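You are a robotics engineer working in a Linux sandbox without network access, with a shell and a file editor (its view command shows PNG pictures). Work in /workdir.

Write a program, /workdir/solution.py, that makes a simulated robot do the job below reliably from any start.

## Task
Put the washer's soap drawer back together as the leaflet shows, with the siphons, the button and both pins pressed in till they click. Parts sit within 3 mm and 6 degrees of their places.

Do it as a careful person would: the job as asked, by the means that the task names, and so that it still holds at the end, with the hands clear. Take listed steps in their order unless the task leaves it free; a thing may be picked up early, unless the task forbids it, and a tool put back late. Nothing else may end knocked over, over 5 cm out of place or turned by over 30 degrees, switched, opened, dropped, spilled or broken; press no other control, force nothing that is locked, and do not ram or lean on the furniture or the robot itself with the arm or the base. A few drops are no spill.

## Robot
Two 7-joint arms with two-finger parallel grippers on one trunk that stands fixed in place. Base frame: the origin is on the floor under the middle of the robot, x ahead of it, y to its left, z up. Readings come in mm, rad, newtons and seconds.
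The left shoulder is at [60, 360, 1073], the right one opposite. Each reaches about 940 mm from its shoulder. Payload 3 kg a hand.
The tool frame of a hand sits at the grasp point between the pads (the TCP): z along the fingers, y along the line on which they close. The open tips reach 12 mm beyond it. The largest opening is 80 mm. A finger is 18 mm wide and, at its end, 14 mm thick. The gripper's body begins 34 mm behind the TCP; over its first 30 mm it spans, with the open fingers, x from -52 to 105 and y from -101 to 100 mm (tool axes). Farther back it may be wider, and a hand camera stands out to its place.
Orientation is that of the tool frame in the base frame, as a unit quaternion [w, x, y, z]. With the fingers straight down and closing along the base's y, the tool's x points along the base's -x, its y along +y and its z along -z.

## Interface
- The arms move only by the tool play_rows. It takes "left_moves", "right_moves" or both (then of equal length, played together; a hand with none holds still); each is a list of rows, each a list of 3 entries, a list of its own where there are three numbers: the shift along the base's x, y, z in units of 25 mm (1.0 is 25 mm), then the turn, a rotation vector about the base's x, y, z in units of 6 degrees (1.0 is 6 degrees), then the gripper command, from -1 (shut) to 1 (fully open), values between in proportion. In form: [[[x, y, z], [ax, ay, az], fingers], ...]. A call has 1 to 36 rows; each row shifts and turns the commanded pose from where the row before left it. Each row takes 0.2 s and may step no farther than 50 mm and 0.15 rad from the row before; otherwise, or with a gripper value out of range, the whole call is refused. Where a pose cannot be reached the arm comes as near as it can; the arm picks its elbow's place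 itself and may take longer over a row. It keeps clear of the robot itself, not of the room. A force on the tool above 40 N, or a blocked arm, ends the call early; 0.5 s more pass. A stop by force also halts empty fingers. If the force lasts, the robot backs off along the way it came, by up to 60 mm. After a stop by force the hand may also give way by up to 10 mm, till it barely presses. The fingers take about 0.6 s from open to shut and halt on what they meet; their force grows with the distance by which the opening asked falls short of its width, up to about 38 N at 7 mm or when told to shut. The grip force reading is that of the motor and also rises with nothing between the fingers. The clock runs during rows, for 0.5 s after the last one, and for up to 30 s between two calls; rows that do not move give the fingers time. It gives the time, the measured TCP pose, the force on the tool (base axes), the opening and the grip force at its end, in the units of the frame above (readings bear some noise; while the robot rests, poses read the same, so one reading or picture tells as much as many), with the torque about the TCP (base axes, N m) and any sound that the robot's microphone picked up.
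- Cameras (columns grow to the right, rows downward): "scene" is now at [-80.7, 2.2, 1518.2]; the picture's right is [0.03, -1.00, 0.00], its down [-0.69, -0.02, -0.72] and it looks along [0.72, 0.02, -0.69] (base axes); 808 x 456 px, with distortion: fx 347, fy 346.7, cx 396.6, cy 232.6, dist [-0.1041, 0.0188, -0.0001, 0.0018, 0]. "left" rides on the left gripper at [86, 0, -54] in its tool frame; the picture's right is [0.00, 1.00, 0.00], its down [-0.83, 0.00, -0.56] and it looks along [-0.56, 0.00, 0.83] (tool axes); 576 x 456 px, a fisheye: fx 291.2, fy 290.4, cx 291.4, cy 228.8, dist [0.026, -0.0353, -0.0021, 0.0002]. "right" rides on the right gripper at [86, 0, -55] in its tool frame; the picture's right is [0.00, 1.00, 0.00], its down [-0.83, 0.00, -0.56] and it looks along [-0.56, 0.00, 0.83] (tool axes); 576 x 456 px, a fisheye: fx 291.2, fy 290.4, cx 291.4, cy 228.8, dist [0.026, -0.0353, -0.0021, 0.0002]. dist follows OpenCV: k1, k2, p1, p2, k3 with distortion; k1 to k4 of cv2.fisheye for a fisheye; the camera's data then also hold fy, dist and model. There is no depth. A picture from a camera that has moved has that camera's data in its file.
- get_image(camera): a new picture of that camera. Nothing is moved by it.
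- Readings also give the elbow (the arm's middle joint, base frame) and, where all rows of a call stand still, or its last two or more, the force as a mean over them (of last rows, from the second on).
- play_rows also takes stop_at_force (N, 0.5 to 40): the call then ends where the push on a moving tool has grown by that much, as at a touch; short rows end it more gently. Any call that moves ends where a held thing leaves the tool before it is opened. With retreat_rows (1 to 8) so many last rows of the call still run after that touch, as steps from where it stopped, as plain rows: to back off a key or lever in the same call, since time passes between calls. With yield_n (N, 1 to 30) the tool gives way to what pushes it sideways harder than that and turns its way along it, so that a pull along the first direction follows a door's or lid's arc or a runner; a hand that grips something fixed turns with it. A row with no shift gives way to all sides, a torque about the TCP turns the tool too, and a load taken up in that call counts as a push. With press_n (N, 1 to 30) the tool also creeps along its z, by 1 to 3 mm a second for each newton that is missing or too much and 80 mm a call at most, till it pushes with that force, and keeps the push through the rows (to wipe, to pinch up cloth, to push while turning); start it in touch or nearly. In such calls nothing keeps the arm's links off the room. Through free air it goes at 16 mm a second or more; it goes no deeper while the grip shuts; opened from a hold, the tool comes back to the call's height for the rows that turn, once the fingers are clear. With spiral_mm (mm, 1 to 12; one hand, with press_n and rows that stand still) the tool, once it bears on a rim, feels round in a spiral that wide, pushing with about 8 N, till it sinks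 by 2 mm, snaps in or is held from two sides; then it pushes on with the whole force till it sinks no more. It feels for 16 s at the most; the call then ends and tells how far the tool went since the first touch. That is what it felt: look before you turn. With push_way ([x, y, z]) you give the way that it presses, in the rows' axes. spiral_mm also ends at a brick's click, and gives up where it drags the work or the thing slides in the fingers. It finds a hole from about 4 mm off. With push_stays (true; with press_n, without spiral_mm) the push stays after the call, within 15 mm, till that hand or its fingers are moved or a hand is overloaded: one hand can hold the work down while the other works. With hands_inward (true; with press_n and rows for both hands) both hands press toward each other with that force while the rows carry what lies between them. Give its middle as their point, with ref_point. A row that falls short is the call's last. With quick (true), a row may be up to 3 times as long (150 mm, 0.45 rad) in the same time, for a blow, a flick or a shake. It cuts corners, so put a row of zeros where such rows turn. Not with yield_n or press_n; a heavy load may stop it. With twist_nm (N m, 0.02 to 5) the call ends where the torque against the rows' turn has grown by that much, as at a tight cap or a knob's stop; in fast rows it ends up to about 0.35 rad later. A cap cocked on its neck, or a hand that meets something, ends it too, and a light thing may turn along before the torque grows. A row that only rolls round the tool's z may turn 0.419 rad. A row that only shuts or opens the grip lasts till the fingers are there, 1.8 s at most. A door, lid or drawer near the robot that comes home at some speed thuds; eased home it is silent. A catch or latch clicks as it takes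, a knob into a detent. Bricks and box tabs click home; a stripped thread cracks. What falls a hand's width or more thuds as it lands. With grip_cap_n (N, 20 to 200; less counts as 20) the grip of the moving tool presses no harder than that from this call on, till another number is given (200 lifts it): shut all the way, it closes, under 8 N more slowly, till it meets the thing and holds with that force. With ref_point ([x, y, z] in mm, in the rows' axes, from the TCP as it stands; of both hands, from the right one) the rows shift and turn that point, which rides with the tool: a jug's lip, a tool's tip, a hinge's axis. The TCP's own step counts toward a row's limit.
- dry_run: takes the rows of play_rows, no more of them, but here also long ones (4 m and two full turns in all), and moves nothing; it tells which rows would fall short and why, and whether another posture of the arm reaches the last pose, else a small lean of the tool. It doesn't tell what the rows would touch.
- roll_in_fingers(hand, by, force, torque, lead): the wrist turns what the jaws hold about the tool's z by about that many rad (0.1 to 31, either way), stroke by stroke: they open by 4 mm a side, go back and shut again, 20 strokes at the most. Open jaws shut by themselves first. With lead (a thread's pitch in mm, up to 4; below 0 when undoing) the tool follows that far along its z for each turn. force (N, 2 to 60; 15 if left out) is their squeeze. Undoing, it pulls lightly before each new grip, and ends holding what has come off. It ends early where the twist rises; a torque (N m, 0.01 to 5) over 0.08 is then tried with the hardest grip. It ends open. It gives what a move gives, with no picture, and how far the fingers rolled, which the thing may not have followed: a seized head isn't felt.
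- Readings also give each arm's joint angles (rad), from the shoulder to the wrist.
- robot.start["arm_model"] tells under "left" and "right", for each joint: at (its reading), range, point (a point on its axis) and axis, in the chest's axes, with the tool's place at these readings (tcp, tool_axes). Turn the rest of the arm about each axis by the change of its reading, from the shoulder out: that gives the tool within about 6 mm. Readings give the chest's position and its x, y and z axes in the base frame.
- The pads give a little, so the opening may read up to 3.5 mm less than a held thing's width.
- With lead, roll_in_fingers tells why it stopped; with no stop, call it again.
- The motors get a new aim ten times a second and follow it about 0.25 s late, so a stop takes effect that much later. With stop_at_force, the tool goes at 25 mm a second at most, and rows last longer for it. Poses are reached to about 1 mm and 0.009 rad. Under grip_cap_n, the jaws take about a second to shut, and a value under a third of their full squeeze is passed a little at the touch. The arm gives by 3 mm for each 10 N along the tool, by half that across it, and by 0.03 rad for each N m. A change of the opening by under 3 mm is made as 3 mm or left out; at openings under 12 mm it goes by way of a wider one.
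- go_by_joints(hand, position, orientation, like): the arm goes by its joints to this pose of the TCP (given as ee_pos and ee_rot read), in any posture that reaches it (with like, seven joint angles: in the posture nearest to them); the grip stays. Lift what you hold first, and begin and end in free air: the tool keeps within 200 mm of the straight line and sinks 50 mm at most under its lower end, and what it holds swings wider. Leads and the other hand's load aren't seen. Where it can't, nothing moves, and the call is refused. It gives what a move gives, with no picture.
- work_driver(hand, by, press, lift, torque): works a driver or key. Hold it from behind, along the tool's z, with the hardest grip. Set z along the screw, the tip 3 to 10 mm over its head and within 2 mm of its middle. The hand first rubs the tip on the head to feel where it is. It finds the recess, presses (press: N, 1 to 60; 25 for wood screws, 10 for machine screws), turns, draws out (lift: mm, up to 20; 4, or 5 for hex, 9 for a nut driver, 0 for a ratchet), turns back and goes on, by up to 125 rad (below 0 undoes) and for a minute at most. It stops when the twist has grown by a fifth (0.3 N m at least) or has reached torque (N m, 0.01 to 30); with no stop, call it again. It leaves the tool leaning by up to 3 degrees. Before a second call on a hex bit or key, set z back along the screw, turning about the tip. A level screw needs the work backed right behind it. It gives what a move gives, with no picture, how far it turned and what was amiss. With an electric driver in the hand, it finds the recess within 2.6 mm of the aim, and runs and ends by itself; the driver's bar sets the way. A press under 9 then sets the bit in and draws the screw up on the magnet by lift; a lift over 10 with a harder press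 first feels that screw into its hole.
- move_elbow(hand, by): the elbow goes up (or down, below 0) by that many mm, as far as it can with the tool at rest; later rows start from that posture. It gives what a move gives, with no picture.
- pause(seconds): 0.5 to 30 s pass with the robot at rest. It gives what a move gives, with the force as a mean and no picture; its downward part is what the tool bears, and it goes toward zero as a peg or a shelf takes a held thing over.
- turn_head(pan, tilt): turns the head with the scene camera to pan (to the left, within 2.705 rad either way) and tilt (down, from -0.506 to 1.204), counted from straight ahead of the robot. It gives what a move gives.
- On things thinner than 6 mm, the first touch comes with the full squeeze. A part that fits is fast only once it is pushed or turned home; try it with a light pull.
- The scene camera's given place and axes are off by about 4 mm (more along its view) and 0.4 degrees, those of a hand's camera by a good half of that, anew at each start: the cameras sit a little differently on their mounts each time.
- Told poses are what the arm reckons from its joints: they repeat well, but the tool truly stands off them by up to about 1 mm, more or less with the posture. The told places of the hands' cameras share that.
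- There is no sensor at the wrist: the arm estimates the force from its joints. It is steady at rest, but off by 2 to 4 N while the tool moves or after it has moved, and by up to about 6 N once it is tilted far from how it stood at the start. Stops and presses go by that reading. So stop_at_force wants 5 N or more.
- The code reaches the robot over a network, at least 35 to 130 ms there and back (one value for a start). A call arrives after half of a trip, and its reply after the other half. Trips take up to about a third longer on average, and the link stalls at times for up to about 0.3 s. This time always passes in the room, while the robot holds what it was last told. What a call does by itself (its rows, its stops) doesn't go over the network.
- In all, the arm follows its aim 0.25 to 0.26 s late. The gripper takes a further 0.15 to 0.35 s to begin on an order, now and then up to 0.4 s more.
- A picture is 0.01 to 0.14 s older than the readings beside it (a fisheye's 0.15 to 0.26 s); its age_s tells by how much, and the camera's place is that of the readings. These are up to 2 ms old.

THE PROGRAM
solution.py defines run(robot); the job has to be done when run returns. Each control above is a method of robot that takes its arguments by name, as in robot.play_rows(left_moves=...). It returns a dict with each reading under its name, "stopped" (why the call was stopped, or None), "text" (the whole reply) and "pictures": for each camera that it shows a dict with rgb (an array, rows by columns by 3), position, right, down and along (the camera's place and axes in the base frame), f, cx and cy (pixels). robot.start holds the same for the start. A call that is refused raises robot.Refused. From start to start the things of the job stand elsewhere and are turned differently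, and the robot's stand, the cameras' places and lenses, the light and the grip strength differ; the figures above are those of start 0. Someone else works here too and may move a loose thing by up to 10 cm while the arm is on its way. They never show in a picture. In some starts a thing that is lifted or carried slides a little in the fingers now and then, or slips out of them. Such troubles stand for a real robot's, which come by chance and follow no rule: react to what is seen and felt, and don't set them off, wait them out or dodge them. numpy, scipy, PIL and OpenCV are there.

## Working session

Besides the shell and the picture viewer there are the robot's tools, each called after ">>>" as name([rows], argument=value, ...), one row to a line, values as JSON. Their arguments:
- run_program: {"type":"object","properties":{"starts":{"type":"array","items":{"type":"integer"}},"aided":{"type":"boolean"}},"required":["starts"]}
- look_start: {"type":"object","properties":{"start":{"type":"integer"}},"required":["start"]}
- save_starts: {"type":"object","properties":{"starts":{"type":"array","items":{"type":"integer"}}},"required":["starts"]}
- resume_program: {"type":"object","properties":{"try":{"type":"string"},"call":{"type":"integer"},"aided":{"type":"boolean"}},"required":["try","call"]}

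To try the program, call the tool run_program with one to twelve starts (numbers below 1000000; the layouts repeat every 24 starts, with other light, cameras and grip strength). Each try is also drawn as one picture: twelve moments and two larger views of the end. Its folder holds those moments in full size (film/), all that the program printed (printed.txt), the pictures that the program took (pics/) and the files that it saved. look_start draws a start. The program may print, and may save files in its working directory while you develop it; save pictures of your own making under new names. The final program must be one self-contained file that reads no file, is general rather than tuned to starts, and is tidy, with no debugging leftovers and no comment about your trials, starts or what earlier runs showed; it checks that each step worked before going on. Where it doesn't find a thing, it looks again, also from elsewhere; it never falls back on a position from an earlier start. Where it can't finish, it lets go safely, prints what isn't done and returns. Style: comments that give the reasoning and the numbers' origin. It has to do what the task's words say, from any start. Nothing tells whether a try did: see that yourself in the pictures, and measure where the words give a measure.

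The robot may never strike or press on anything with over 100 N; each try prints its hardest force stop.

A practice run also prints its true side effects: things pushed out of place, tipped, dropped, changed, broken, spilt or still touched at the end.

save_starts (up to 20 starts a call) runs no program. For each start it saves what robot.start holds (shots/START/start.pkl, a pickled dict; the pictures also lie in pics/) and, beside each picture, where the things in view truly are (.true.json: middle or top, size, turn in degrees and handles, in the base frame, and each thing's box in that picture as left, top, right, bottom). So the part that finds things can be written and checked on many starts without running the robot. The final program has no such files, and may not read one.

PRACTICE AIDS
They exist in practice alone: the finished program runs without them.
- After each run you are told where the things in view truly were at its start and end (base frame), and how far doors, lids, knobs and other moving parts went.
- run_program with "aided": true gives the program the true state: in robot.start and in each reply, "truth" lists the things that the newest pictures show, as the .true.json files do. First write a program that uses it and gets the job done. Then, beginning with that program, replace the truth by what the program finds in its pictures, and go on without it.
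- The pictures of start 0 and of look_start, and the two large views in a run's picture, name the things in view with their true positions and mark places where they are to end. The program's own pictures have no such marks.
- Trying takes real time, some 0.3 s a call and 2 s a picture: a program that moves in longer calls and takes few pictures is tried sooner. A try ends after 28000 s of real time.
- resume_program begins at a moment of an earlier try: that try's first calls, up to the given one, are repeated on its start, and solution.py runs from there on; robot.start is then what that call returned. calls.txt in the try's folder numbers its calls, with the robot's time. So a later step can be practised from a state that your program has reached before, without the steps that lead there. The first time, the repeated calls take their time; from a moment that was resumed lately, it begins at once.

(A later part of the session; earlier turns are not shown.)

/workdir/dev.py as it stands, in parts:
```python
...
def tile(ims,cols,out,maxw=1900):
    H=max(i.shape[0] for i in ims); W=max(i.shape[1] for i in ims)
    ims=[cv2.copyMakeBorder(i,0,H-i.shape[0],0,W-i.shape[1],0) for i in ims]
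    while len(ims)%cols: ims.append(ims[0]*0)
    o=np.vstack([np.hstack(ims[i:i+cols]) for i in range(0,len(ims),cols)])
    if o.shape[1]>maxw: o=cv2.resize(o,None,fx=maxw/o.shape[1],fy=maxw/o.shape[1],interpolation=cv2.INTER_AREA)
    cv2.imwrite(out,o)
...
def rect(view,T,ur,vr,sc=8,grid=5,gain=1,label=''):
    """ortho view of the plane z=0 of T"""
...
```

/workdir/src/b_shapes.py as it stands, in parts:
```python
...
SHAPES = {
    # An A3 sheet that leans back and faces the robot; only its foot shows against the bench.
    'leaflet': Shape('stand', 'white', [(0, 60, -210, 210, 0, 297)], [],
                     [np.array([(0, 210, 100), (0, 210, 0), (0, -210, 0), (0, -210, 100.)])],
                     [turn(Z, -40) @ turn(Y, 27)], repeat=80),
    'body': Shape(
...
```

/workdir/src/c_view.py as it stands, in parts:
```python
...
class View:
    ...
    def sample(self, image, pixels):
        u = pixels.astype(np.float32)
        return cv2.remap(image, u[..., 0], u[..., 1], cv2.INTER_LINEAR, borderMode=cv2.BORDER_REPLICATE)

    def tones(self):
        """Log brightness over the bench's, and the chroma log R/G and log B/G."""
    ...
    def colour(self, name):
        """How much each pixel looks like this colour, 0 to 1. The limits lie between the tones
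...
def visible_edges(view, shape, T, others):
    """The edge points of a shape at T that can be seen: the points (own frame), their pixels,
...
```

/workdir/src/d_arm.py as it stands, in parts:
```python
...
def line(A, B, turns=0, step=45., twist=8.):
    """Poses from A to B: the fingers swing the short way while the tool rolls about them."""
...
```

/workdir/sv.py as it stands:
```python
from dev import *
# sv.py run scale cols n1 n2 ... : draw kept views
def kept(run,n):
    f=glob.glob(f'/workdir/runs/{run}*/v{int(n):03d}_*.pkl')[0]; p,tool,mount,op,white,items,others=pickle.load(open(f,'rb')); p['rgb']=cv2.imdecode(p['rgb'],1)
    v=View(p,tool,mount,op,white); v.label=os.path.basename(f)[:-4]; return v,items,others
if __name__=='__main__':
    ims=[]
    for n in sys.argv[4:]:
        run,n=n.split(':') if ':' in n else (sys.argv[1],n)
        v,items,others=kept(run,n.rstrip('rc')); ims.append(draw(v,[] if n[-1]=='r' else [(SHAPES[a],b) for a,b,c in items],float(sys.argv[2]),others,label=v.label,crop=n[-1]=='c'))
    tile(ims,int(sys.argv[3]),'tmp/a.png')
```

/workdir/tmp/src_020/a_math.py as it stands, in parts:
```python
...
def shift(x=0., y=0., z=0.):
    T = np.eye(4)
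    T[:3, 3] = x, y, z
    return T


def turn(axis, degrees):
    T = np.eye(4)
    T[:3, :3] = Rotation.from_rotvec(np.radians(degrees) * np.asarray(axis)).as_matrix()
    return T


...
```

>>> run_program(starts=[8,24,27,29,31,33], aided=true)

```text
start 8: the program ran to its end; ended at 192 s after 116 calls; force stops 0; side effects: none; picture: runs/021_start8/film.png
truly, at the start (base frame, mm): soap drawer body middle [594.0, 128.0, 772.0], turned -174.0 degrees; strainer middle [724.0, 355.0, 778.0], turned -87.0 degrees; gel gate middle [726.0, 305.0, 779.0], turned -87.0 degrees; prewash divider middle [722.0, 405.0, 778.0], turned -87.0 degrees; softener cup middle [584.0, 319.0, 762.0], turned -64.0 degrees; bleach cup middle [491.0, 420.0, 762.0], turned -94.0 degrees; cup cover middle [812.0, 78.0, 749.0], turned -110.0 degrees; drawer front middle [852.0, -335.0, 775.0], turned 169.0 degrees; softener siphon middle [522.0, -12.0, 751.0], turned -85.0 degrees; bleach siphon middle [697.0, -71.0, 751.0], turned 162.0 degrees; release button middle [498.0, -304.0, 751.0], turned -100.0 degrees; locking pin middle [639.0, -408.0, 748.0], turned -88.0 degrees; locking pin middle [618.0, -161.0, 748.0], turned 109.0 degrees; draining block middle [724.0, 355.0, 751.0], turned -87.0 degrees; pin holder middle [680.0, -350.0, 752.0], turned -90.0 degrees
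truly, at the end (base frame, mm): soap drawer body middle [593.0, 127.0, 772.0], turned -174.0 degrees; strainer middle [685.0, 164.0, 776.0], turned -174.0 degrees; gel gate middle [619.0, 158.0, 777.0], turned -174.0 degrees; prewash divider middle [559.0, 151.0, 777.0], turned -174.0 degrees; softener cup middle [609.0, 411.0, 762.0], turned -63.0 degrees; bleach cup middle [565.0, 85.0, 766.0], turned 6.0 degrees; cup cover middle [812.0, 78.0, 749.0], turned -110.0 degrees; drawer front middle [852.0, -335.0, 775.0], turned 169.0 degrees; softener siphon middle [522.0, -12.0, 751.0], turned -85.0 degrees; bleach siphon middle [697.0, -71.0, 751.0], turned 162.0 degrees; release button middle [498.0, -304.0, 751.0], turned -100.0 degrees; locking pin middle [639.0, -408.0, 748.0], turned -88.0 degrees; locking pin middle [618.0, -161.0, 748.0], turned 109.0 degrees; draining block middle [724.0, 355.0, 751.0], turned -87.0 degrees; pin holder middle [680.0, -350.0, 752.0], turned -90.0 degrees
FAILED the softener cup was not where it had been

start 24: the program ran to its end; ended at 694 s after 370 calls; force stops 0; side effects: none; picture: runs/021_start24/film.png
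truly, at the start (base frame, mm): soap drawer body middle [764.0, 6.0, 772.0], turned -104.0 degrees; strainer middle [787.0, 323.0, 778.0], turned -89.0 degrees; gel gate middle [788.0, 273.0, 779.0], turned -89.0 degrees; prewash divider middle [786.0, 373.0, 778.0], turned -89.0 degrees; softener cup middle [787.0, 453.0, 762.0], turned 60.0 degrees; bleach cup middle [669.0, 226.0, 762.0], turned -1.0 degrees; cup cover middle [620.0, -65.0, 749.0], turned -87.0 degrees; drawer front middle [907.0, -243.0, 775.0], turned 77.0 degrees; softener siphon middle [641.0, -345.0, 751.0], turned -39.0 degrees; bleach siphon middle [737.0, -461.0, 751.0], turned 81.0 degrees; release button middle [692.0, -260.0, 751.0], turned 82.0 degrees; locking pin middle [701.0, -205.0, 748.0], turned 153.0 degrees; locking pin middle [625.0, -263.0, 748.0], turned 101.0 degrees; pin holder middle [780.0, -350.0, 752.0], turned -90.0 degrees; draining block middle [787.0, 323.0, 751.0], turned -89.0 degrees
truly, at the end (base frame, mm): soap drawer body middle [688.0, 27.0, 772.0], turned -88.0 degrees; strainer middle [656.0, 121.0, 776.0], turned 92.0 degrees; gel gate middle [660.0, 55.0, 777.0], turned 92.0 degrees; prewash divider middle [662.0, -5.0, 777.0], turned 93.0 degrees; softener cup middle [726.0, 65.0, 766.0], turned 92.0 degrees; bleach cup middle [729.0, -4.0, 766.0], turned -87.0 degrees; cup cover middle [727.0, 30.0, 804.0], turned 92.0 degrees; drawer front middle [693.0, -89.0, 775.0], turned -88.0 degrees; softener siphon middle [726.0, 65.0, 781.0], turned -90.0 degrees; bleach siphon middle [729.0, -4.0, 781.0], turned -89.0 degrees; release button middle [723.0, 132.0, 794.0], turned -174.0 degrees; locking pin middle [650.0, -76.0, 796.0], turned 177.0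 degrees; locking pin middle [734.0, -72.0, 796.0], turned -167.0 degrees
DONE

start 27: the program ran to its end; ended at 719 s after 394 calls; force stops 1, the hardest at 42 N; side effects: none; picture: runs/021_start27/film.png
truly, at the start (base frame, mm): soap drawer body middle [660.0, 189.0, 772.0], turned 82.0 degrees; strainer middle [638.0, 425.0, 778.0], turned -91.0 degrees; gel gate middle [637.0, 375.0, 779.0], turned -91.0 degrees; prewash divider middle [639.0, 475.0, 778.0], turned -91.0 degrees; softener cup middle [547.0, 591.0, 762.0], turned 140.0 degrees; bleach cup middle [502.0, 344.0, 762.0], turned 4.0 degrees; cup cover middle [498.0, 196.0, 749.0], turned -78.0 degrees; drawer front middle [789.0, -24.0, 775.0], turned 178.0 degrees; softener siphon middle [506.0, -5.0, 751.0], turned 84.0 degrees; bleach siphon middle [621.0, 10.0, 751.0], turned -72.0 degrees; release button middle [685.0, -315.0, 751.0], turned -24.0 degrees; locking pin middle [736.0, -175.0, 748.0], turned -104.0 degrees; locking pin middle [683.0, -43.0, 748.0], turned -95.0 degrees; draining block middle [638.0, 425.0, 751.0], turned -91.0 degrees; pin holder middle [680.0, -250.0, 752.0], turned -90.0 degrees
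truly, at the end (base frame, mm): soap drawer body middle [701.0, 229.0, 772.0], turned -173.0 degrees; strainer middle [793.0, 267.0, 776.0], turned -173.0 degrees; gel gate middle [726.0, 260.0, 777.0], turned -173.0 degrees; prewash divider middle [667.0, 252.0, 777.0], turned -173.0 degrees; softener cup middle [742.0, 194.0, 766.0], turned -173.0 degrees; bleach cup middle [673.0, 186.0, 766.0], turned -173.0 degrees; cup cover middle [707.0, 190.0, 804.0], turned 7.0 degrees; drawer front middle [585.0, 215.0, 775.0], turned -174.0 degrees; softener siphon middle [742.0, 194.0, 781.0], turned -165.0 degrees; bleach siphon middle [673.0, 186.0, 781.0], turned -146.0 degrees; release button middle [807.0, 202.0, 793.0], turned -92.0 degrees; locking pin middle [596.0, 258.0, 796.0], turned -74.0 degrees; locking pin middle [605.0, 175.0, 796.0], turned 116.0 degrees; draining block middle [638.0, 425.0, 751.0], turned -91.0 degrees
DONE

start 29: the program ran to its end; ended at 667 s after 379 calls; force stops 0; side effects: none; picture: runs/021_start29/film.png
truly, at the start (base frame, mm): soap drawer body middle [774.0, -3.0, 772.0], turned 4.0 degrees; strainer middle [761.0, 206.0, 778.0], turned -51.0 degrees; gel gate middle [793.0, 167.0, 779.0], turned -51.0 degrees; prewash divider middle [730.0, 245.0, 778.0], turned -51.0 degrees; softener cup middle [579.0, 253.0, 762.0], turned -82.0 degrees; bleach cup middle [688.0, 419.0, 762.0], turned 8.0 degrees; cup cover middle [557.0, 83.0, 749.0], turned 89.0 degrees; drawer front middle [564.0, -254.0, 775.0], turned -57.0 degrees; softener siphon middle [603.0, -467.0, 751.0], turned 44.0 degrees; bleach siphon middle [618.0, -353.0, 751.0], turned -2.0 degrees; release button middle [836.0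, -193.0, 751.0], turned 134.0 degrees; locking pin middle [552.0, -119.0, 748.0], turned -108.0 degrees; locking pin middle [678.0, -149.0, 748.0], turned -153.0 degrees; draining block middle [761.0, 206.0, 751.0], turned -51.0 degrees; pin holder middle [730.0, -350.0, 752.0], turned -90.0 degrees
truly, at the end (base frame, mm): soap drawer body middle [639.0, 46.0, 772.0], turned 168.0 degrees; strainer middle [738.0, 53.0, 776.0], turned -12.0 degrees; gel gate middle [672.0, 67.0, 777.0], turned -12.0 degrees; prewash divider middle [614.0, 79.0, 777.0], turned -12.0 degrees; softener cup middle [666.0, 0.0, 766.0], turned -12.0 degrees; bleach cup middle [599.0, 15.0, 766.0], turned 168.0 degrees; cup cover middle [633.0, 7.0, 804.0], turned 168.0 degrees; drawer front middle [525.0, 70.0, 775.0], turned 168.0 degrees; softener siphon middle [666.0, 0.0, 781.0], turned 175.0 degrees; bleach siphon middle [599.0, 15.0, 781.0], turned 171.0 degrees; release button middle [731.0, -13.0, 794.0], turned -109.0 degrees; locking pin middle [531.0, 26.0, 796.0], turned -86.0 degrees; locking pin middle [548.0, 108.0, 797.0], turned -110.0 degrees
DONE

start 31: the program ran to its end; ended at 768 s after 433 calls; force stops 0; side effects: none; picture: runs/021_start31/film.png
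truly, at the start (base frame, mm): soap drawer body middle [805.0, -85.0, 772.0], turned 82.0 degrees; strainer middle [782.0, 188.0, 778.0], turned -111.0 degrees; gel gate middle [764.0, 141.0, 779.0], turned -111.0 degrees; prewash divider middle [800.0, 234.0, 778.0], turned -111.0 degrees; softener cup middle [632.0, -55.0, 762.0], turned -131.0 degrees; bleach cup middle [594.0, 231.0, 762.0], turned 31.0 degrees; cup cover middle [536.0, 39.0, 749.0], turned -98.0 degrees; drawer front middle [923.0, -356.0, 775.0], turned 135.0 degrees; softener siphon middle [573.0, -323.0, 751.0], turned -39.0 degrees; bleach siphon middle [645.0, -470.0, 751.0], turned 96.0 degrees; release button middle [629.0, -403.0, 751.0], turned -130.0 degrees; locking pin middle [540.0, -99.0, 748.0], turned 155.0 degrees; locking pin middle [749.0, -470.0, 748.0], turned -173.0 degrees; draining block middle [782.0, 188.0, 751.0], turned -111.0 degrees; pin holder middle [730.0, -400.0, 752.0], turned -90.0 degrees
truly, at the end (base frame, mm): soap drawer body middle [635.0, 86.0, 772.0], turned 137.0 degrees; strainer middle [723.0, 41.0, 776.0], turned 137.0 degrees; gel gate middle [674.0, 86.0, 777.0], turned 137.0 degrees; prewash divider middle [630.0, 128.0, 777.0], turned 137.0 degrees; softener cup middle [634.0, 34.0, 766.0], turned 137.0 degrees; bleach cup middle [584.0, 81.0, 766.0], turned -43.0 degrees; cup cover middle [609.0, 57.0, 804.0], turned 137.0 degrees; drawer front middle [548.0, 166.0, 775.0], turned 137.0 degrees; softener siphon middle [634.0, 34.0, 781.0], turned 135.0 degrees; bleach siphon middle [584.0, 81.0, 781.0], turned 136.0 degrees; release button middle [684.0, -12.0, 794.0], turned -117.0 degrees; locking pin middle [589.0, 186.0, 796.0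], turned -141.0 degrees; locking pin middle [532.0, 124.0, 799.0], turned -141.0 degrees
DONE

start 33: the program ran to its end; ended at 239 s after 122 calls; force stops 0; side effects: none; picture: runs/021_start33/film.png
truly, at the start (base frame, mm): soap drawer body middle [703.0, -70.0, 772.0], turned 11.0 degrees; strainer middle [726.0, 332.0, 778.0], turned -80.0 degrees; gel gate middle [734.0, 283.0, 779.0], turned -80.0 degrees; prewash divider middle [717.0, 381.0, 778.0], turned -80.0 degrees; softener cup middle [613.0, 470.0, 762.0], turned 70.0 degrees; bleach cup middle [534.0, 369.0, 762.0], turned 91.0 degrees; cup cover middle [559.0, 93.0, 749.0], turned -161.0 degrees; drawer front middle [547.0, -460.0, 775.0], turned 50.0 degrees; softener siphon middle [445.0, -131.0, 751.0], turned -86.0 degrees; bleach siphon middle [656.0, -203.0, 751.0], turned -30.0 degrees; release button middle [846.0, -281.0, 751.0], turned -89.0 degrees; locking pin middle [760.0, -210.0, 748.0], turned -168.0 degrees; locking pin middle [559.0, -192.0, 748.0], turned 82.0 degrees; draining block middle [726.0, 332.0, 751.0], turned -80.0 degrees; pin holder middle [680.0, -350.0, 752.0], turned -90.0 degrees
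truly, at the end (base frame, mm): soap drawer body middle [631.0, -34.0, 772.0], turned 10.0 degrees; strainer middle [542.0, -78.0, 776.0], turned 10.0 degrees; gel gate middle [608.0, -66.0, 777.0], turned -170.0 degrees; prewash divider middle [667.0, -56.0, 777.0], turned 10.0 degrees; softener cup middle [613.0, 470.0, 762.0], turned 70.0 degrees; bleach cup middle [579.0, 225.0, 762.0], turned 132.0 degrees; cup cover middle [559.0, 93.0, 749.0], turned -161.0 degrees; drawer front middle [547.0, -460.0, 775.0], turned 50.0 degrees; softener siphon middle [445.0, -131.0, 751.0], turned -86.0 degrees; bleach siphon middle [656.0, -203.0, 751.0], turned -30.0 degrees; release button middle [846.0, -281.0, 751.0], turned -89.0 degrees; locking pin middle [760.0, -210.0, 748.0], turned -168.0 degrees; locking pin middle [559.0, -192.0, 748.0], turned 82.0 degrees
FAILED the bleach cup slipped out of the fingers
```

```bash
cd /workdir; for s in 24 27 29 31; do echo "== $s"; sed -n '/checkpoint first/,$p' runs/021_start$s/log.txt | grep -E "down|press|snap|SEATED|>>|load" | sed 's/ true \[array(/ /; s/)\]//' | cut -c1-110; done | grep -v "load.* [45]\.[0-9]$" | head -120
```

```text
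== 24
[322] load first pin v079 0.75/40 [-0.   0.  -1.8  0.   0.  -0. ] 14.8
[324] load first pin v081 1.00/40 [-0.   0.  -1.8 -0.  -0.   0. ] 14.8
[326] down [-0.6 -0.3 23.  -0.  -0.  -0. ] F [ 1.4 -1.3 -0.3] 14.8
[329] down [-0.8  0.5  5.  -0.   0.2 -0. ] F [ 1.6 -1.5  9.7] 14.8
[330] press [-0.5  0.4  2.2 -0.  -0.  -0. ] F [ 1.  -1.   9.2] 14.8
[331]    >> heard: snap
[331] press [-0.6  0.3  1.  -0.   0.2 -0. ] F [-2.4  2.8 13. ] 14.8
[332] snapped True
[335] SEATED first pin v082 0.85/34 [ 0.   2.3  0.9 -0.3  0.2 -0.1] [104.1,  44.9,  56. ]), array([236.6,   9.
[353] load second pin v086 0.51/39 [-0.   0.  -1.6  0.  -0.  -0. ] 14.6
[355] load second pin v088 0.82/39 [ 0.  -0.  -1.6 -0.  -0.  -0. ] 14.6
[357] down [-0.5 -0.2 22.6  0.1  0.1 -0.4] F [ 2.  -0.7 -1.2] 14.6
[360]    >> stopped in row 5 (left hand): felt
[360] down [-0.3  0.2  5.3 -0.  -0.  -0. ] F [ 0.1 -0.4  0.7] 14.6
[361] press [-0.3  0.2  5.3 -0.  -0.  -0. ] F [-0.8  0.2  4.5] 14.6
[362] press [-0.4  0.3  5.3 -0.  -0.  -0. ] F [-2.2  1.   8. ] 14.6
[363] press [-0.4  0.2  5.3 -0.2 -0.1 -0. ] F [-1.   1.5 10.8] 14.6
[364] press [-0.6  0.5  5.2 -0.2 -0.1 -0. ] F [-2.4  1.9 14.7] 14.6
[365]    >> heard: snap
[365] press [-0.6  0.8  1.  -0.2 -0.1 -0. ] F [-0.6  0.7  9.8] 14.6
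[366] snapped True
[369] SEATED second pin v089 0.95/39 [ 0.4  0.9  1.7  0.4  0.3 -0. ] [103.8,  41.8,  56. ]), array([105. , -42
== 27
[335] load first pin v077 0.85/39 [ 0.  0.  1.  0. -0. -0.] 14.0
[337] load first pin v079 0.59/39 [-0.  -0.   1.1  0.  -0.  -0. ] 14.0
[339] down [ 0.6 -0.1 22.   0.4  0.3  0.2] F [-0.6  0.2  1.6] 14.0
[342]    >> stopped in row 5 (right hand): felt
[342] down [0.2 0.4 6.  0.3 0.2 0.2] F [-0.6 -2.1  1.6] 14.0
[343] press [0.2 0.4 6.  0.3 0.2 0.2] F [-1.8 -3.4  5. ] 14.0
[344] press [0.1 0.4 6.  0.3 0.1 0.1] F [-2.9 -4.5  8.5] 14.0
[345] press [-0.1  0.6  6.   0.3  0.1  0.1] F [-3.6 -5.3 11.8] 14.0
[346] press [-0.4  0.9  5.8  0.3  0.1  0.1] F [-3.8 -5.3 14.4] 14.0
[347] press [-0.4  0.9  5.3  0.1 -0.1  0.1] F [-5.2 -4.4 18.8] 14.0
[348] press [-0.5  1.   5.2  0.1 -0.1  0.1] F [-5.8 -4.8 20.8] 14.0
[349]    >> heard: snap
[349] press [-0.5  0.7  1.2  0.  -0.2  0.1] F [-2.5 -3.6 16. ] 14.0
[350] snapped True
[353] SEATED first pin v080 0.88/25 [-0.2 -0.6 -0.6 -0.3 -0.1 -0.1] [ 15.7, 405.2,   8. ]), array([106. ,  42.
[376] load second pin v085 0.76/41 [ 0.   0.  -2.4  0.  -0.   0. ] 14.6
[378] load second pin v087 0.85/41 [-0.   0.  -2.4 -0.   0.   0. ] 14.6
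[380] down [-0.5  0.2 22.8 -0.1  0.3  0. ] F [ 0.7 -1.2 -0.6] 14.6
[382]    >> stopped in row 3 (left hand): felt
[382] down [-0.2 -0.1  8.1 -0.1  0.2  0. ] F [-0.7 -0.6 -0.7] 14.6
[383] press [-0.2 -0.1  8.1 -0.1  0.2  0. ] F [-2.6 -0.3  4.4] 14.6
[384] press [-0.2 -0.1  8.1 -0.1  0.2  0. ] F [-4.3  0.1  9. ] 14.6
[385] press [-0.3 -0.1  7.6 -0.1  0.2  0. ] F [-5.9  0.5 12.5] 14.6
[386] press [-0.4  0.1  7.  -0.1  0.2  0. ] F [-6.8  0.8 15.4] 14.6
[387] press [-0.7 -0.2  6.3 -0.1  0.2  0. ] F [-7.7  1.2 19.4] 14.6
[388] press [-1.1 -0.3  6.2 -0.1  0.1  0. ] F [-8.4  1.8 22.5] 14.6
[389]    >> heard: snap
[389] press [-1.1 -0.2  2.2  0.  -0.2 -0.1] F [-5.2  1.8 17.2] 14.6
[390] snapped True
[393] SEATED second pin v088 1.00/26 [ 0.9 -0.6  0.9 -0.1  0.5 -0. ] [ 54.4, 234.7,  84. ]), array([106.6,  42
== 29
[333] load first pin v081 0.83/36 [-0.   0.  -0.1 -0.   0.   0. ] 14.0
[335] load first pin v083 0.86/36 [-0.   0.  -0.1  0.   0.  -0. ] 14.0
[337] down [ 0.3  0.3 22.6  0.1 -0.   0.1] F [-1.2  1.4  1.1] 14.0
[340]    >> stopped in row 5 (right hand): felt
[340] down [0.7 0.  6.4 0.  0.  0.1] F [-1.   1.1  1.1] 14.0
[341] press [0.7 0.  6.4 0.  0.  0.1] F [-2.3  0.   5.4] 14.0
[342] press [ 0.6 -0.1  6.4  0.   0.   0.1] F [-3.5 -1.1  9.6] 14.0
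[343] press [ 0.8 -0.2  6.4  0.   0.   0.1] F [-4.8 -2.1 13.7] 14.0
[344] press [ 1.1 -0.6  6.2  0.   0.   0.1] F [-5.3 -2.8 17.4] 14.0
[345]    >> heard: snap
[345] press [ 0.8 -0.7  2.1  0.3  0.2  0.2] F [-1.2 -0.8 12.1] 14.0
[346] snapped True
[349] SEATED first pin v084 1.00/26 [ 0.6 -0.5  0.7  0.2  0.2  0. ] [104.6,  41.7,  56. ]), array([-74.2, 182.
[366] load second pin v088 0.90/39 [-0.   0.   1.7 -0.  -0.  -0. ] 14.6
[368] load second pin v090 0.97/39 [-0.   0.   1.8 -0.   0.   0. ] 14.6
[370] down [ 0.3 -0.1 22.6  0.1  0.2 -0.1] F [-0.1  3.3 -0.3] 14.6
[373] down [-0.4  0.2  3.6 -0.  -0.3 -0.2] F [-1.2  5.2 10.5] 14.6
[374]    >> heard: snap
[374] press [-0.4  0.1  1.5 -0.  -0.3 -0.2] F [-1.8  5.3 10.3] 14.6
[375] snapped True
[378] SEATED second pin v091 1.00/28 [-0.1 -0.2  0.7  0.1 -0.1  0.1] [106.3, -42.4,  57. ]), array([-74.5, 181
== 31
[337] load first pin v081 0.81/42 [ 0.  -0.  -0.3  0.  -0.  -0. ] 14.4
[339] load first pin v083 0.90/41 [-0.  -0.  -0.1  0.   0.   0. ] 14.4
[341] down [-0.6 -0.3 23.8 -0.3  0.  -0.2] F [-0.7 -0.1  1.4] 14.4
[344]    >> stopped in row 5 (left hand): felt
[344] down [-0.7  0.   6.3 -0.1 -0.1 -0.2] F [-0.6 -0.4  1.9] 14.4
[345] press [-0.6 -0.1  6.3 -0.2 -0.2 -0.2] F [-1.3  0.   6.7] 14.4
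[346] press [-0.6 -0.1  6.3 -0.4 -0.2 -0.2] F [-0.3  0.4 10.5] 14.4
[347] press [-0.7 -0.1  6.3 -0.1  0.1 -0.2] F [-4.1  2.2 15.4] 14.4
[348] press [-0.7 -0.1  6.1 -0.2 -0.1 -0.2] F [-3.   2.4 19.1] 14.4
[349] press [-0.6  0.1  5.7 -0.2 -0.1 -0.2] F [-3.9  3.  21.7] 14.4
[350]    >> heard: snap
[350] press [-0.3  0.2  1.9 -0.3 -0.3 -0.2] F [-2.   2.8 18.6] 14.4
[351] snapped True
[354] SEATED first pin v084 0.95/37 [-0.1  0.1  1.6 -0.2 -0.1 -0.1] [106.5,  42.4,  56. ]), array([-452.5,  20
[374] load second pin v088 0.91/43 [-0.   0.  -0.4 -0.  -0.   0. ] 14.4
[376] load second pin v090 0.88/42 [-0.   0.  -0.8 -0.   0.  -0. ] 14.4
[378] down [ 0.1  0.1 22.8 -0.3 -0.1  0.2] F [-0.5 -0.9  0.7] 14.4
[379]    >> stopped in row 6 (left hand): felt
[379] down [-0.1 -0.3 21.8 -0.2 -0.2  0.2] F [-0.6 -1.   0.8] 14.4
[381] load second pin v092 0.83/42 [ 0.   0.  -0.8  0.  -0.  -0. ] 14.4
[383] down [-0.6 -0.5 22.5  0.2  0.3 -0.3] F [-0.6 -1.5  1.3] 14.4
[385]    >> stopped in row 3 (left hand): felt
[385] down [ 0.5 -0.9 12.6  0.2  0.3 -0.3] F [-0.3 -1.8  0.8] 14.4
[393] load second pin v095 0.88/43 [-0.   0.  -0.4  0.  -0.  -0. ] 14.4
[395] load second pin v097 0.72/43 [ 0.   0.  -0.8 -0.  -0.  -0. ] 14.4
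[397] down [-0.3 -0.2 22.8  0.1 -0.4  0.1] F [-0.7  0.3  0.8] 14.4
[398]    >> stopped in row 5 (left hand): felt
[398] down [-0.5 -0.2 22.5  0.1 -0.4  0.1] F [-0.6  0.6  1. ] 14.4
[400] load second pin v099 0.79/42 [ 0.   0.  -0.8 -0.  -0.   0. ] 14.4
[402] down [ 0.7  0.1 23.  -0.4 -0.1 -0.1] F [-0.5 -0.2  0.1] 14.4
[404]    >> stopped in row 3 (left hand): felt
[404] down [ 1.  -0.3 12.9 -0.3 -0.  -0.1] F [-0.2 -1.1 -2.3] 14.4
[407]    >> heard: thud
[412] load second pin v102 0.65/40 [ 0.   0.   0.1  0.   0.  -0. ] 14.4
[414] load second pin v104 0.65/43 [ 0.   0.  -0.5  0.   0.  -0. ] 14.4
[416] down [ 0.1  0.2 23.4  0.   0.   0.1] F [ 0.3 -0.4  1.3] 14.4
[419]    >> stopped in row 5 (left hand): felt
[419] down [ 0.   0.2  7.  -0.  -0.1  0.1] F [-1.1 -0.1  2.3] 14.4
[420] press [ 0.   0.2  7.  -0.  -0.1  0.1] F [-2.1  0.2  6.7] 14.4
[421] press [-0.1  0.3  7.   0.1 -0.1  0.1] F [-3.9  0.6 11.4] 14.4
[422] press [-0.1  0.3  7.   0.1 -0.1  0.1] F [-5.3  1.1 16.7] 14.4
[423] press [-0.1  0.4  7.   0.1 -0.1  0.1] F [-6.9  1.6 21.6] 14.4
[424] press [-0.1  0.4  6.7  0.  -0.3  0.1] F [-5.9  1.5 24.9] 14.4
```

```bash
cd /workdir; sed -n '/checkpoint softener cup/,$p' runs/021_start8/log.txt | cut -c1-150 | head -24; sed -n '/checkpoint bleach cup/,$p' runs/021_start33/log.txt | cut -c1-150 | head -12; for s in 8 24 27 29 31 33; do echo $s $(grep -c "snapped True" runs/021_start$s/log.txt) $(grep -E "snapped False|TROUBLE" runs/021_start$s/log.txt); done
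```

```text
[98] == checkpoint softener cup
[99] travel left 838 0.8 0.2 [-1.   0.7  1.   2.2 -1.   0.8 -2. ]
[100] locate softener cup v029 0.47/285 [ 1.4 -0.1 -0.   0.   0.  -0.3]
[101] travel left 828 1.0 0.2 [-1.3  0.6  1.4  2.2 -0.7  1.  -2.1]
[103] travel left 961 0.6 0.0 [-1.5  0.5  1.7  2.2 -0.6  1.1 -2.2]
[104] again softener cup 0.7627074200967721 [[ -0.4  -0.9   0.  582.3]
 [  0.9  -0.4   0.  317.6]
 [  0.    0.    1.  739.1]
 [  0.    0.    0.    1. ]]
[104] TROUBLE the softener cup was not where it had been
[105] travel left 828 1.2 0.2 [-1.   0.7  1.   2.2 -1.   0.7 -2. ]
[106] locate softener cup v030 0.48/291 [-0.8 -2.  -0.   0.   0.   0.1]
[107] travel left 827 0.6 0.0 [-1.3  0.5  1.4  2.2 -0.7  0.9 -2.1]
[109] travel left 960 0.6 0.1 [-1.5  0.5  1.7  2.2 -0.6  1.1 -2.2]
[110] again softener cup 0.7557157447022315 [[ -0.4  -0.9   0.  582.4]
 [  0.9  -0.4   0.  317.7]
 [  0.    0.    1.  739.1]
 [  0.    0.    0.    1. ]]
[110] TROUBLE the softener cup was not where it had been
[111]    TRUTH moved softener cup [584. 319. 762.] -> [601. 384. 762.] -64.0 0
[111] travel left 828 1.2 0.1 [-1.   0.7  1.   2.2 -0.9  0.7 -2. ]
[112]    TRUTH moved softener cup [601. 384. 762.] -> [606. 401. 762.] -63.0 0
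[112] locate softener cup v031 0.00/291 [-4.3  0.1 -0.   0.   0.  -1.1]
[113]    TRUTH moved softener cup [606. 401. 762.] -> [609. 411. 762.] -63.0 0
[93] == checkpoint bleach cup
[94] travel left 828 0.9 0.2 [-1.3  0.7  1.2  2.4 -1.1  0.8 -2.4]
[95] locate bleach cup v023 0.90/270 [ 0.8 -0.2 -0.1  0.   0.  -0.1]
[99] grasp bleach cup 8.7 10
[101]    >> stopped in row 8 (left hand): the held thing left the tool; the commanded pose is now the measured one
[101] .py", line 666, in move
    return self.play(poses + [here] * rest, **options)
           ~~~~~~~~~^^^^^^^^^^^^^^^^^^^^^^^^^^^^^^^^^^
  File "solution.py", line 645, in play
    raise Lost(f'the {self.load.name} slipped out of the fingers')
<run_path>.Lost: the bleach cup slipped out of the fingers

8 0 [104] TROUBLE the softener cup was not where it had been [110] TROUBLE the softener cup was not where it had been [116] TROUBLE the softener cup was not where it had been
24 5
27 4 [135] TROUBLE the bleach siphon was not where it had been [292] snapped False [359] TROUBLE the second pin was not where it had been
29 5
31 5 [391] TROUBLE the body was not where it had been [410] TROUBLE the body was not where it had been
33 0
```

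```bash
cd /workdir; sed -n '/^\[376\]/,$p' runs/021_start31/log.txt | grep -v "load" | cut -c1-130 | grep -vE "^ |press" | head -50; grep -E "^\[42[4-9]|^\[43" runs/021_start31/log.txt | cut -c1-150;  sed -n '/^\[26[0-9]\]/,/^\[296\]/p' runs/021_start27/log.txt | cut -c1-150 | grep -E "load|down|press|>>|SEAT"
```

```text
[376] locate body v089 0.74/489 [-0.7  0.1  0.4  0.   0.   0.1]
[378] down [ 0.1  0.1 22.8 -0.3 -0.1  0.2] F [-0.5 -0.9  0.7] 14.4
[379]    >> stopped in row 6 (left hand): felt
[379] down [-0.1 -0.3 21.8 -0.2 -0.2  0.2] F [-0.6 -1.   0.8] 14.4
[381] locate body v091 0.77/485 [ 0.1 -0.1  0.7  0.   0.   0.1]
[383] down [-0.6 -0.5 22.5  0.2  0.3 -0.3] F [-0.6 -1.5  1.3] 14.4
[385]    >> stopped in row 3 (left hand): felt
[385] down [ 0.5 -0.9 12.6  0.2  0.3 -0.3] F [-0.3 -1.8  0.8] 14.4
[386]    TRUTH moved soap drawer body [641.  17. 773.] -> [640.  19. 784.] 124.0 10
[387] locate body v093 0.26/494 [0.3 3.  1.3 0.  0.  2.3]
[388]    TRUTH moved soap drawer body [640.  19. 784.] -> [639.  42. 772.] 128.0 0
[388] travel left 843 1.3 0.4 [ 1.3  0.5 -0.9  2.   0.5  0.9 -0.8]
[390] travel left 961 0.2 0.0 [ 1.4  0.4 -1.   1.9  0.3  1.1 -0.8]
[391] again body 0.6252123943039224 [[ -0.6  -0.8   0.  642.5]
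[391] TROUBLE the body was not where it had been
[392] travel left 856 0.8 0.3 [ 1.1  0.6 -0.8  2.   0.6  0.8 -1. ]
[393] locate body v094 0.78/495 [-0.7 -0.4 -0.1  0.   0.  -0.1]
[395] locate body v096 0.76/482 [-0.5 -0.4 -0.1  0.   0.   0.1]
[397] down [-0.3 -0.2 22.8  0.1 -0.4  0.1] F [-0.7  0.3  0.8] 14.4
[398]    >> stopped in row 5 (left hand): felt
[398] down [-0.5 -0.2 22.5  0.1 -0.4  0.1] F [-0.6  0.6  1. ] 14.4
[400] locate body v098 0.78/493 [ 0.1  0.8  0.2  0.   0.  -0.1]
[402] down [ 0.7  0.1 23.  -0.4 -0.1 -0.1] F [-0.5 -0.2  0.1] 14.4
[404]    >> stopped in row 3 (left hand): felt
[404] down [ 1.  -0.3 12.9 -0.3 -0.  -0.1] F [-0.2 -1.1 -2.3] 14.4
[405]    TRUTH moved soap drawer body [639.  42. 773.] -> [638.  43. 784.] 126.0 11
[406] locate body v100 0.21/497 [2.  1.6 0.2 0.  0.  1.6]
[407]    >> heard: thud
[407]    TRUTH moved soap drawer body [638.  43. 784.] -> [635.  87. 772.] 137.0 0
[407] travel left 843 0.4 0.0 [ 1.3  0.4 -0.9  2.   0.4  0.9 -0.8]
[409] travel left 960 0.7 0.0 [ 1.3  0.3 -1.   1.9  0.3  1.1 -0.7]
[410] again body 0.5963936269241039 [[ -0.7  -0.7   0.  638. ]
[410] TROUBLE the body was not where it had been
[411] travel left 856 1.1 0.0 [ 1.2  0.5 -0.8  2.2  0.6  0.7 -0.8]
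[412] locate body v101 0.81/501 [ 0.  -1.   0.3  0.   0.  -0. ]
[414] locate body v103 0.81/496 [-0.4 -0.3  0.2  0.   0.   0.1]
[416] down [ 0.1  0.2 23.4  0.   0.   0.1] F [ 0.3 -0.4  1.3] 14.4
[419]    >> stopped in row 5 (left hand): felt
[419] down [ 0.   0.2  7.  -0.  -0.1  0.1] F [-1.1 -0.1  2.3] 14.4
[428]    >> heard: snap
[429] snapped True
[432] SEATED second pin v105 1.00/26 [ 0.2 -0.1  0.6 -0.2  0.1  0. ] true [array([106.2,  42.7,  59. ]), array([-455.1,  334.1,   
[433] travel left 862 4.5 0.2 [ 2.   0.7 -2.5  2.6  0.4  1.1 -0.8]
[424] press [-0.1  0.4  6.7  0.  -0.3  0.1] F [-5.9  1.5 24.9] 14.4
[425] press [-0.1  0.4  6.2  0.  -0.3  0.1] F [-6.8  2.  27.7] 14.4
[426] press [-0.1  0.7  5.7 -0.  -0.4  0.1] F [-7.8  2.6 31.5] 14.4
[427] press [-0.4  0.6  4.8 -0.1 -0.5  0.1] F [-9.1  3.2 34.6] 14.4
[428]    >> heard: snap
[428] press [-1.6  1.1  0.8 -0.2 -0.5  0.1] F [-4.4  1.6 28.3] 14.4
[429] snapped True
[432] SEATED second pin v105 1.00/26 [ 0.2 -0.1  0.6 -0.2  0.1  0. ] true [array([106.2,  42.7,  59. ]), array([-455.1,  334.1,   28. ])]
[433] travel left 862 4.5 0.2 [ 2.   0.7 -2.5  2.6  0.4  1.1 -0.8]
[263] load button v062 0.83/24 [-0.1  0.   0.8  0.   1.6 -0.1] 6.2
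[271] load button v064 0.98/44 [ 0.  -0.  -2.9 -0.  -0.  -0. ] 20.5
[273] load button v066 0.95/44 [ 0.   0.  -2.9 -0.  -0.  -0. ] 20.5
[275] down [-0.3  0.  19.3 -0.1  0.2 -0.2] F [-0.2 -0.6  0.9] 20.5
[278]    >> stopped in row 5 (left hand): felt
[278] down [-0.3 -0.1  3.2 -0.1 -0.  -0.2] F [ 0.2  0.8 -0.8] 20.5
[279] press [-0.4 -0.1  3.  -0.  -0.  -0.2] F [-0.6  0.9  2.3] 20.5
[280] press [-0.5 -0.2  2.9  0.  -0.1 -0.1] F [-2.1  1.3  5.6] 20.5
[281] press [-0.7 -0.5  2.9  0.  -0.1 -0.1] F [-3.1  1.6  9.1] 20.5
[282] press [-0.8 -0.6  2.8  0.  -0.3 -0.2] F [-2.4  2.  11.9] 20.5
[283] press [-0.8 -0.6  2.7  0.1 -0.3 -0.1] F [-3.2  0.9 15. ] 20.5
[284] press [-0.8 -0.5  2.   0.  -0.2 -0.1] F [-4.8  2.6 17.4] 20.5
[285] press [-0.8 -0.5  2.   0.  -0.2 -0.1] F [-6.3  3.  20.9] 20.5
[286] press [-1.2 -0.7  2.   0.  -0.2 -0.1] F [-7.3  3.4 24. ] 20.5
[287] press [-1.2 -0.8  2.   0.  -0.2 -0.1] F [-8.7  2.  27.4] 20.5
[288] press [-1.8 -0.9  1.8  0.  -0.3 -0.1] F [-6.9  2.7 30.1] 20.5
[289] press [-1.8 -0.9  1.8  0.  -0.3 -0.1] F [-8.7  3.  33.5] 20.5
[290] press [-1.8 -0.9  1.8  0.  -0.3 -0.1] F [-10.5   3.5  36.9] 20.5
[291]    >> stopped in row 2 (left hand): the force on the tool passed its limit at 42 N (the readings are from after the stop); the commanded pose is
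[291] press [-2.8 -1.3  2.1  0.  -0.2 -0.1] F [-0.6 -0.6  2.3] 20.5
[293]    >> heard: snap
[295] SEATED button v067 0.96/49 [ 3.6 -1.7  1.4  0.2  0.6  0.1] true [array([-101.6,   41.8,   53. ])]
```

```bash
cd /workdir; python sv.py 021_start8 1.1 3 29 31 021_start31:87 021_start31:93 021_start31:94 021_start31:100
```

```text
(no output)
```

View /workdir/tmp/a.png

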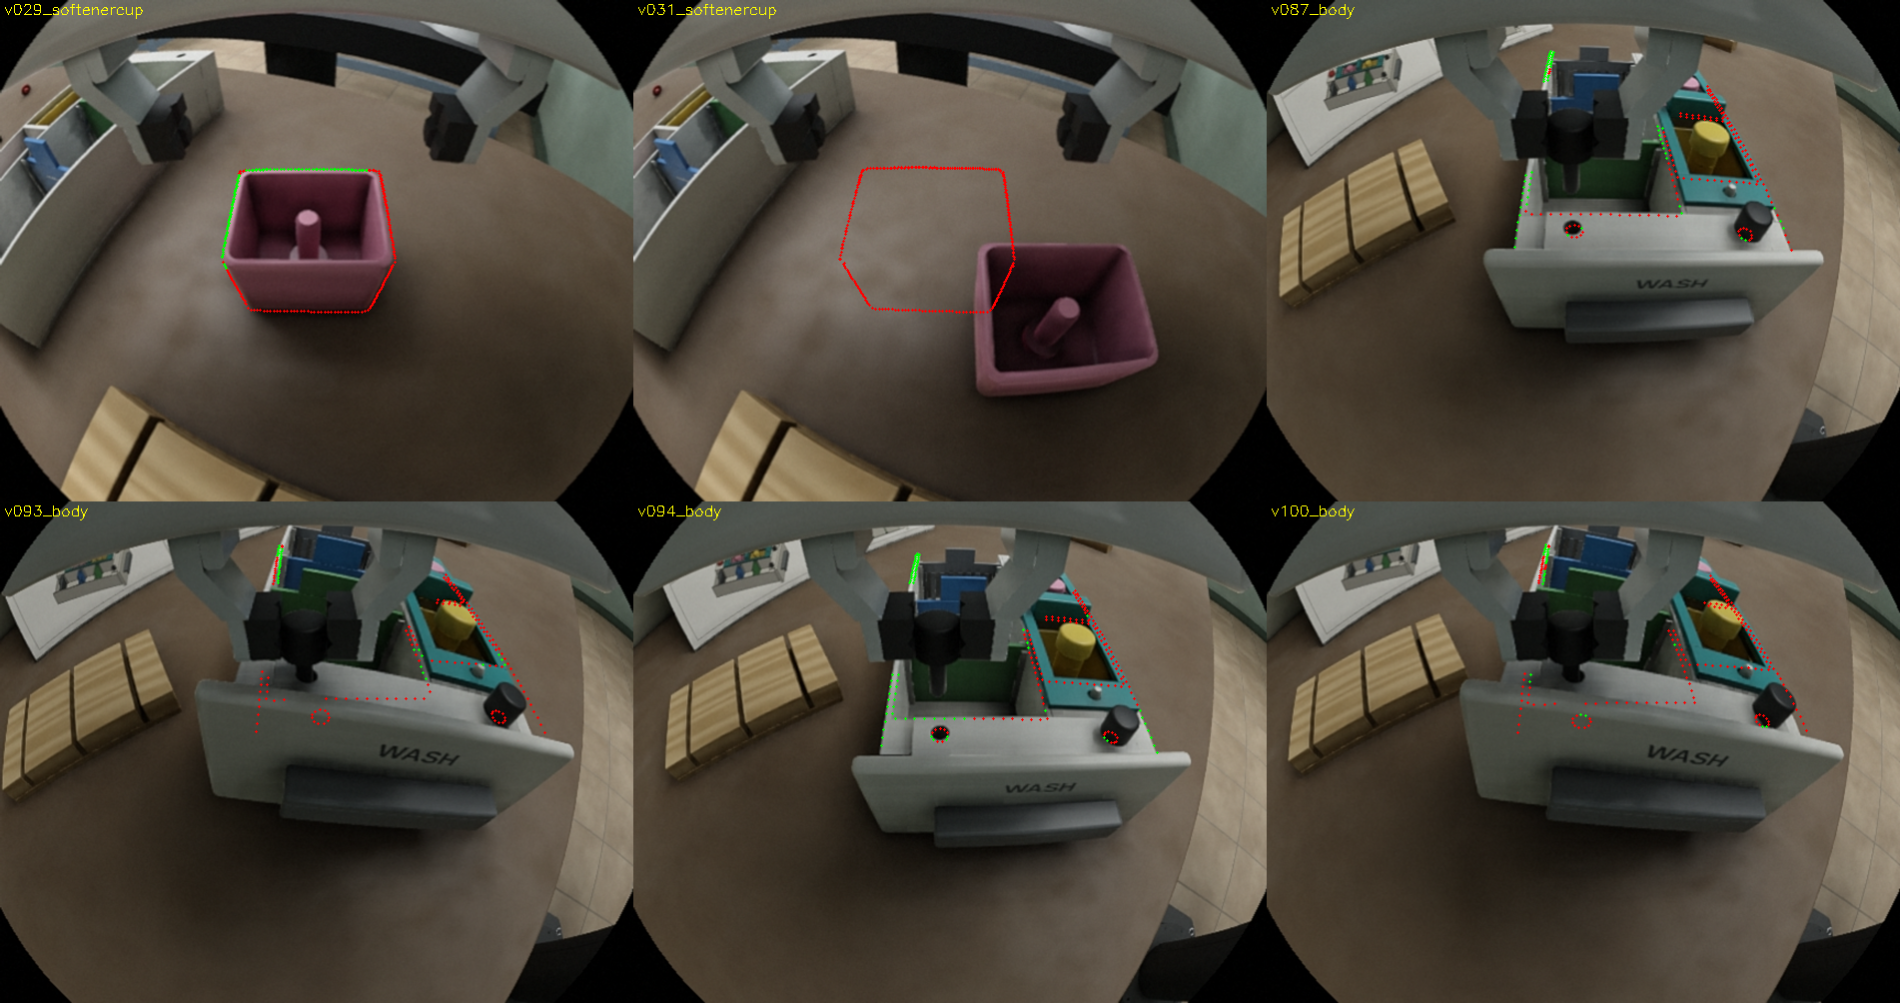

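```bash
cd /workdir; cat > t24.py <<'E'
from sv import *
ims=[]
for a in sys.argv[1:]:
    run,n=a.split(':'); v,items,o=kept(run,n)
    P=v.tool@shift(0,0,10)@turn(Z,90)@turn(X,-90)   # plane x=0 of the tool: u = y, v = -z
    P=v.tool@np.array([[0,0,-1,0],[1,0,0,0],[0,-1,0,0],[0,0,0,1.]])
    im=rect(v,P,(-16,16),(-42,8),9,5,1,a[-6:]); im=(255*(im/255.)**.55).astype(np.uint8); ims.append(im)
tile(ims,6,'tmp/a.png')
E
python t24.py 021_start31:88 021_start31:92 021_start31:95 021_start31:102 021_start31:81 021_start27:85
```

```text
(no output)
```

View /workdir/tmp/a.png

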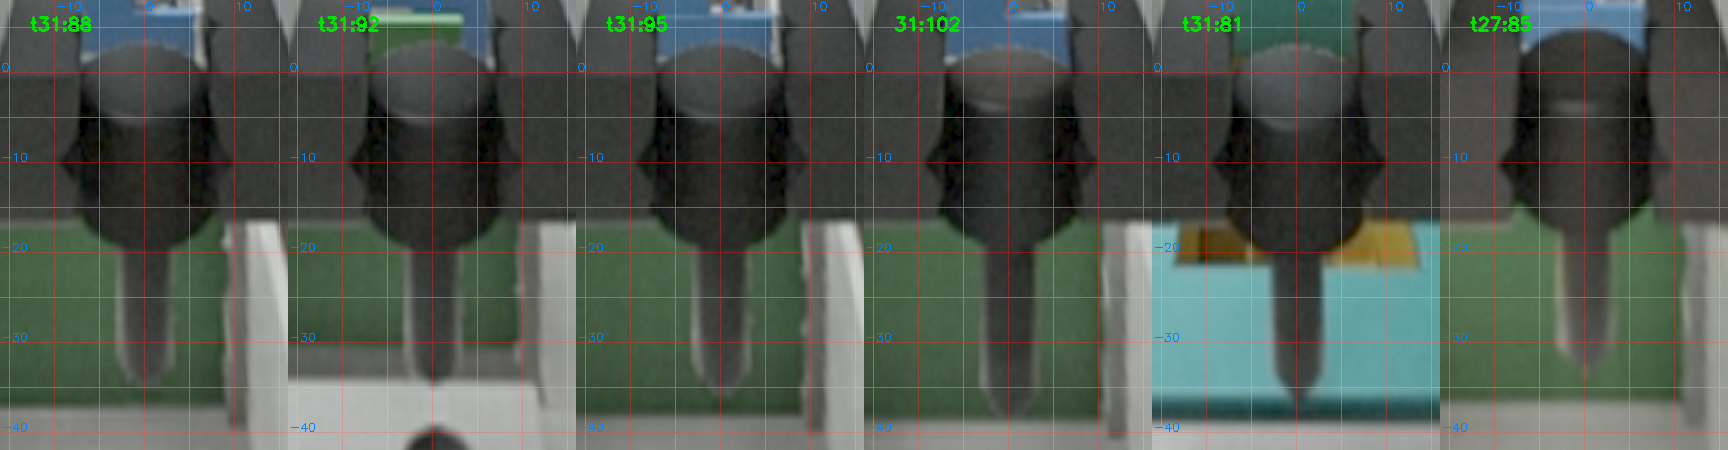

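```bash
cd /workdir; cat > t25.py <<'E'
from sv import *
v,items,o=kept('021_start8',29)
l,a,b=v.tones()
print(v.white)
for nm,(x,y) in dict(side=(295,200),side2=(295,180),rim=(295,297),rimR=(222,260),inner=(280,280),benchR=(205,240),benchlow=(295,160),benchL=(385,240),benchup=(295,315)).items(): print(nm,v.rgb[y,x].round(),f'{l[y,x]:.2f} a={a[y,x]:.2f} b={b[y,x]:.2f}',v.colour('pink')[y,x].round(2))
# pink/red/yellow statistics inside fitted silhouettes over all kept views
import collections
S=collections.defaultdict(list)
for f in sorted(glob.glob('runs/02[01]*/v*.pkl')):
    b=os.path.basename(f)
    if not any(k in b for k in('softener','button','bleach')) or 'seated' in b: continue
    v,items,o=kept(f.split('/')[1],b[1:4]); n,T,_=items[0]; sh=SHAPES[n]
    pts,px,nm,s=visible_edges(v,sh,T,o)
    if len(px)<10: continue
    l,a,bb=v.tones(); inn=(px-4*nm)[None]; out=(px+4*nm)[None]
    S[sh.colour].append(np.stack([v.sample(m,inn)[0] for m in(l,a,bb,v.colour(sh.colour))]+[v.sample(m,out)[0] for m in(l,a,bb,v.colour(sh.colour))],1))
im=np.full((700,700,3),255,np.uint8)
P=lambda a,b:np.c_[200+a*400,150-b*400].astype(int).clip(0,699)
for c,L in S.items():
    A=np.vstack(L); print(c,len(L),'inner like',np.percentile(A[:,3],[5,25,50]),'outer',np.percentile(A[:,7],[50,75,95]))
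    p=P(A[:,5],A[:,6]); im[p[:,1],p[:,0]]=(90,90,90)
for c,L in S.items():
    A=np.vstack(L); p=P(A[:,1],A[:,2]); im[p[:,1],p[:,0]]=dict(pink=(255,0,255),red=(0,0,255),yellow=(0,170,200))[c]
for t in np.arange(-1,1.3,.2): cv2.line(im,tuple(P(t,-2)[0].tolist()),tuple(P(t,2)[0].tolist()),(220,220,220) if abs(t)>.01 else 0); cv2.line(im,tuple(P(-2,t)[0].tolist()),tuple(P(2,t)[0].tolist()),(220,220,220) if abs(t)>.01 else 0)
cv2.imwrite('tmp/a.png',im)
E
python t25.py
```

```text
[-0.03  0.04  4.66]
side [78. 43. 49.] -0.45 a=0.58 b=0.07 1.0
side2 [54. 27. 30.] -0.85 a=0.64 b=0.05 0.62
rim [103.  56.  69.] -0.18 a=0.60 b=0.16 1.0
rimR [107.  94.  81.] 0.05 a=0.15 b=-0.17 0.0
inner [67. 26. 36.] -0.75 a=0.89 b=0.26 1.0
benchR [99. 87. 75.] -0.03 a=0.15 b=-0.19 0.0
benchlow [29. 22. 17.] -1.28 a=0.27 b=-0.27 0.0
benchL [130. 120. 110.] 0.29 a=0.10 b=-0.12 0.0
benchup [127. 114. 101.] 0.24 a=0.13 b=-0.15 0.0
yellow 67 inner like [0.5 1.  1. ] outer [0. 0. 1.]
pink 80 inner like [0.   0.87 1.  ] outer [0.   0.   0.89]
red 46 inner like [0. 1. 1.] outer [0. 0. 0.]
```

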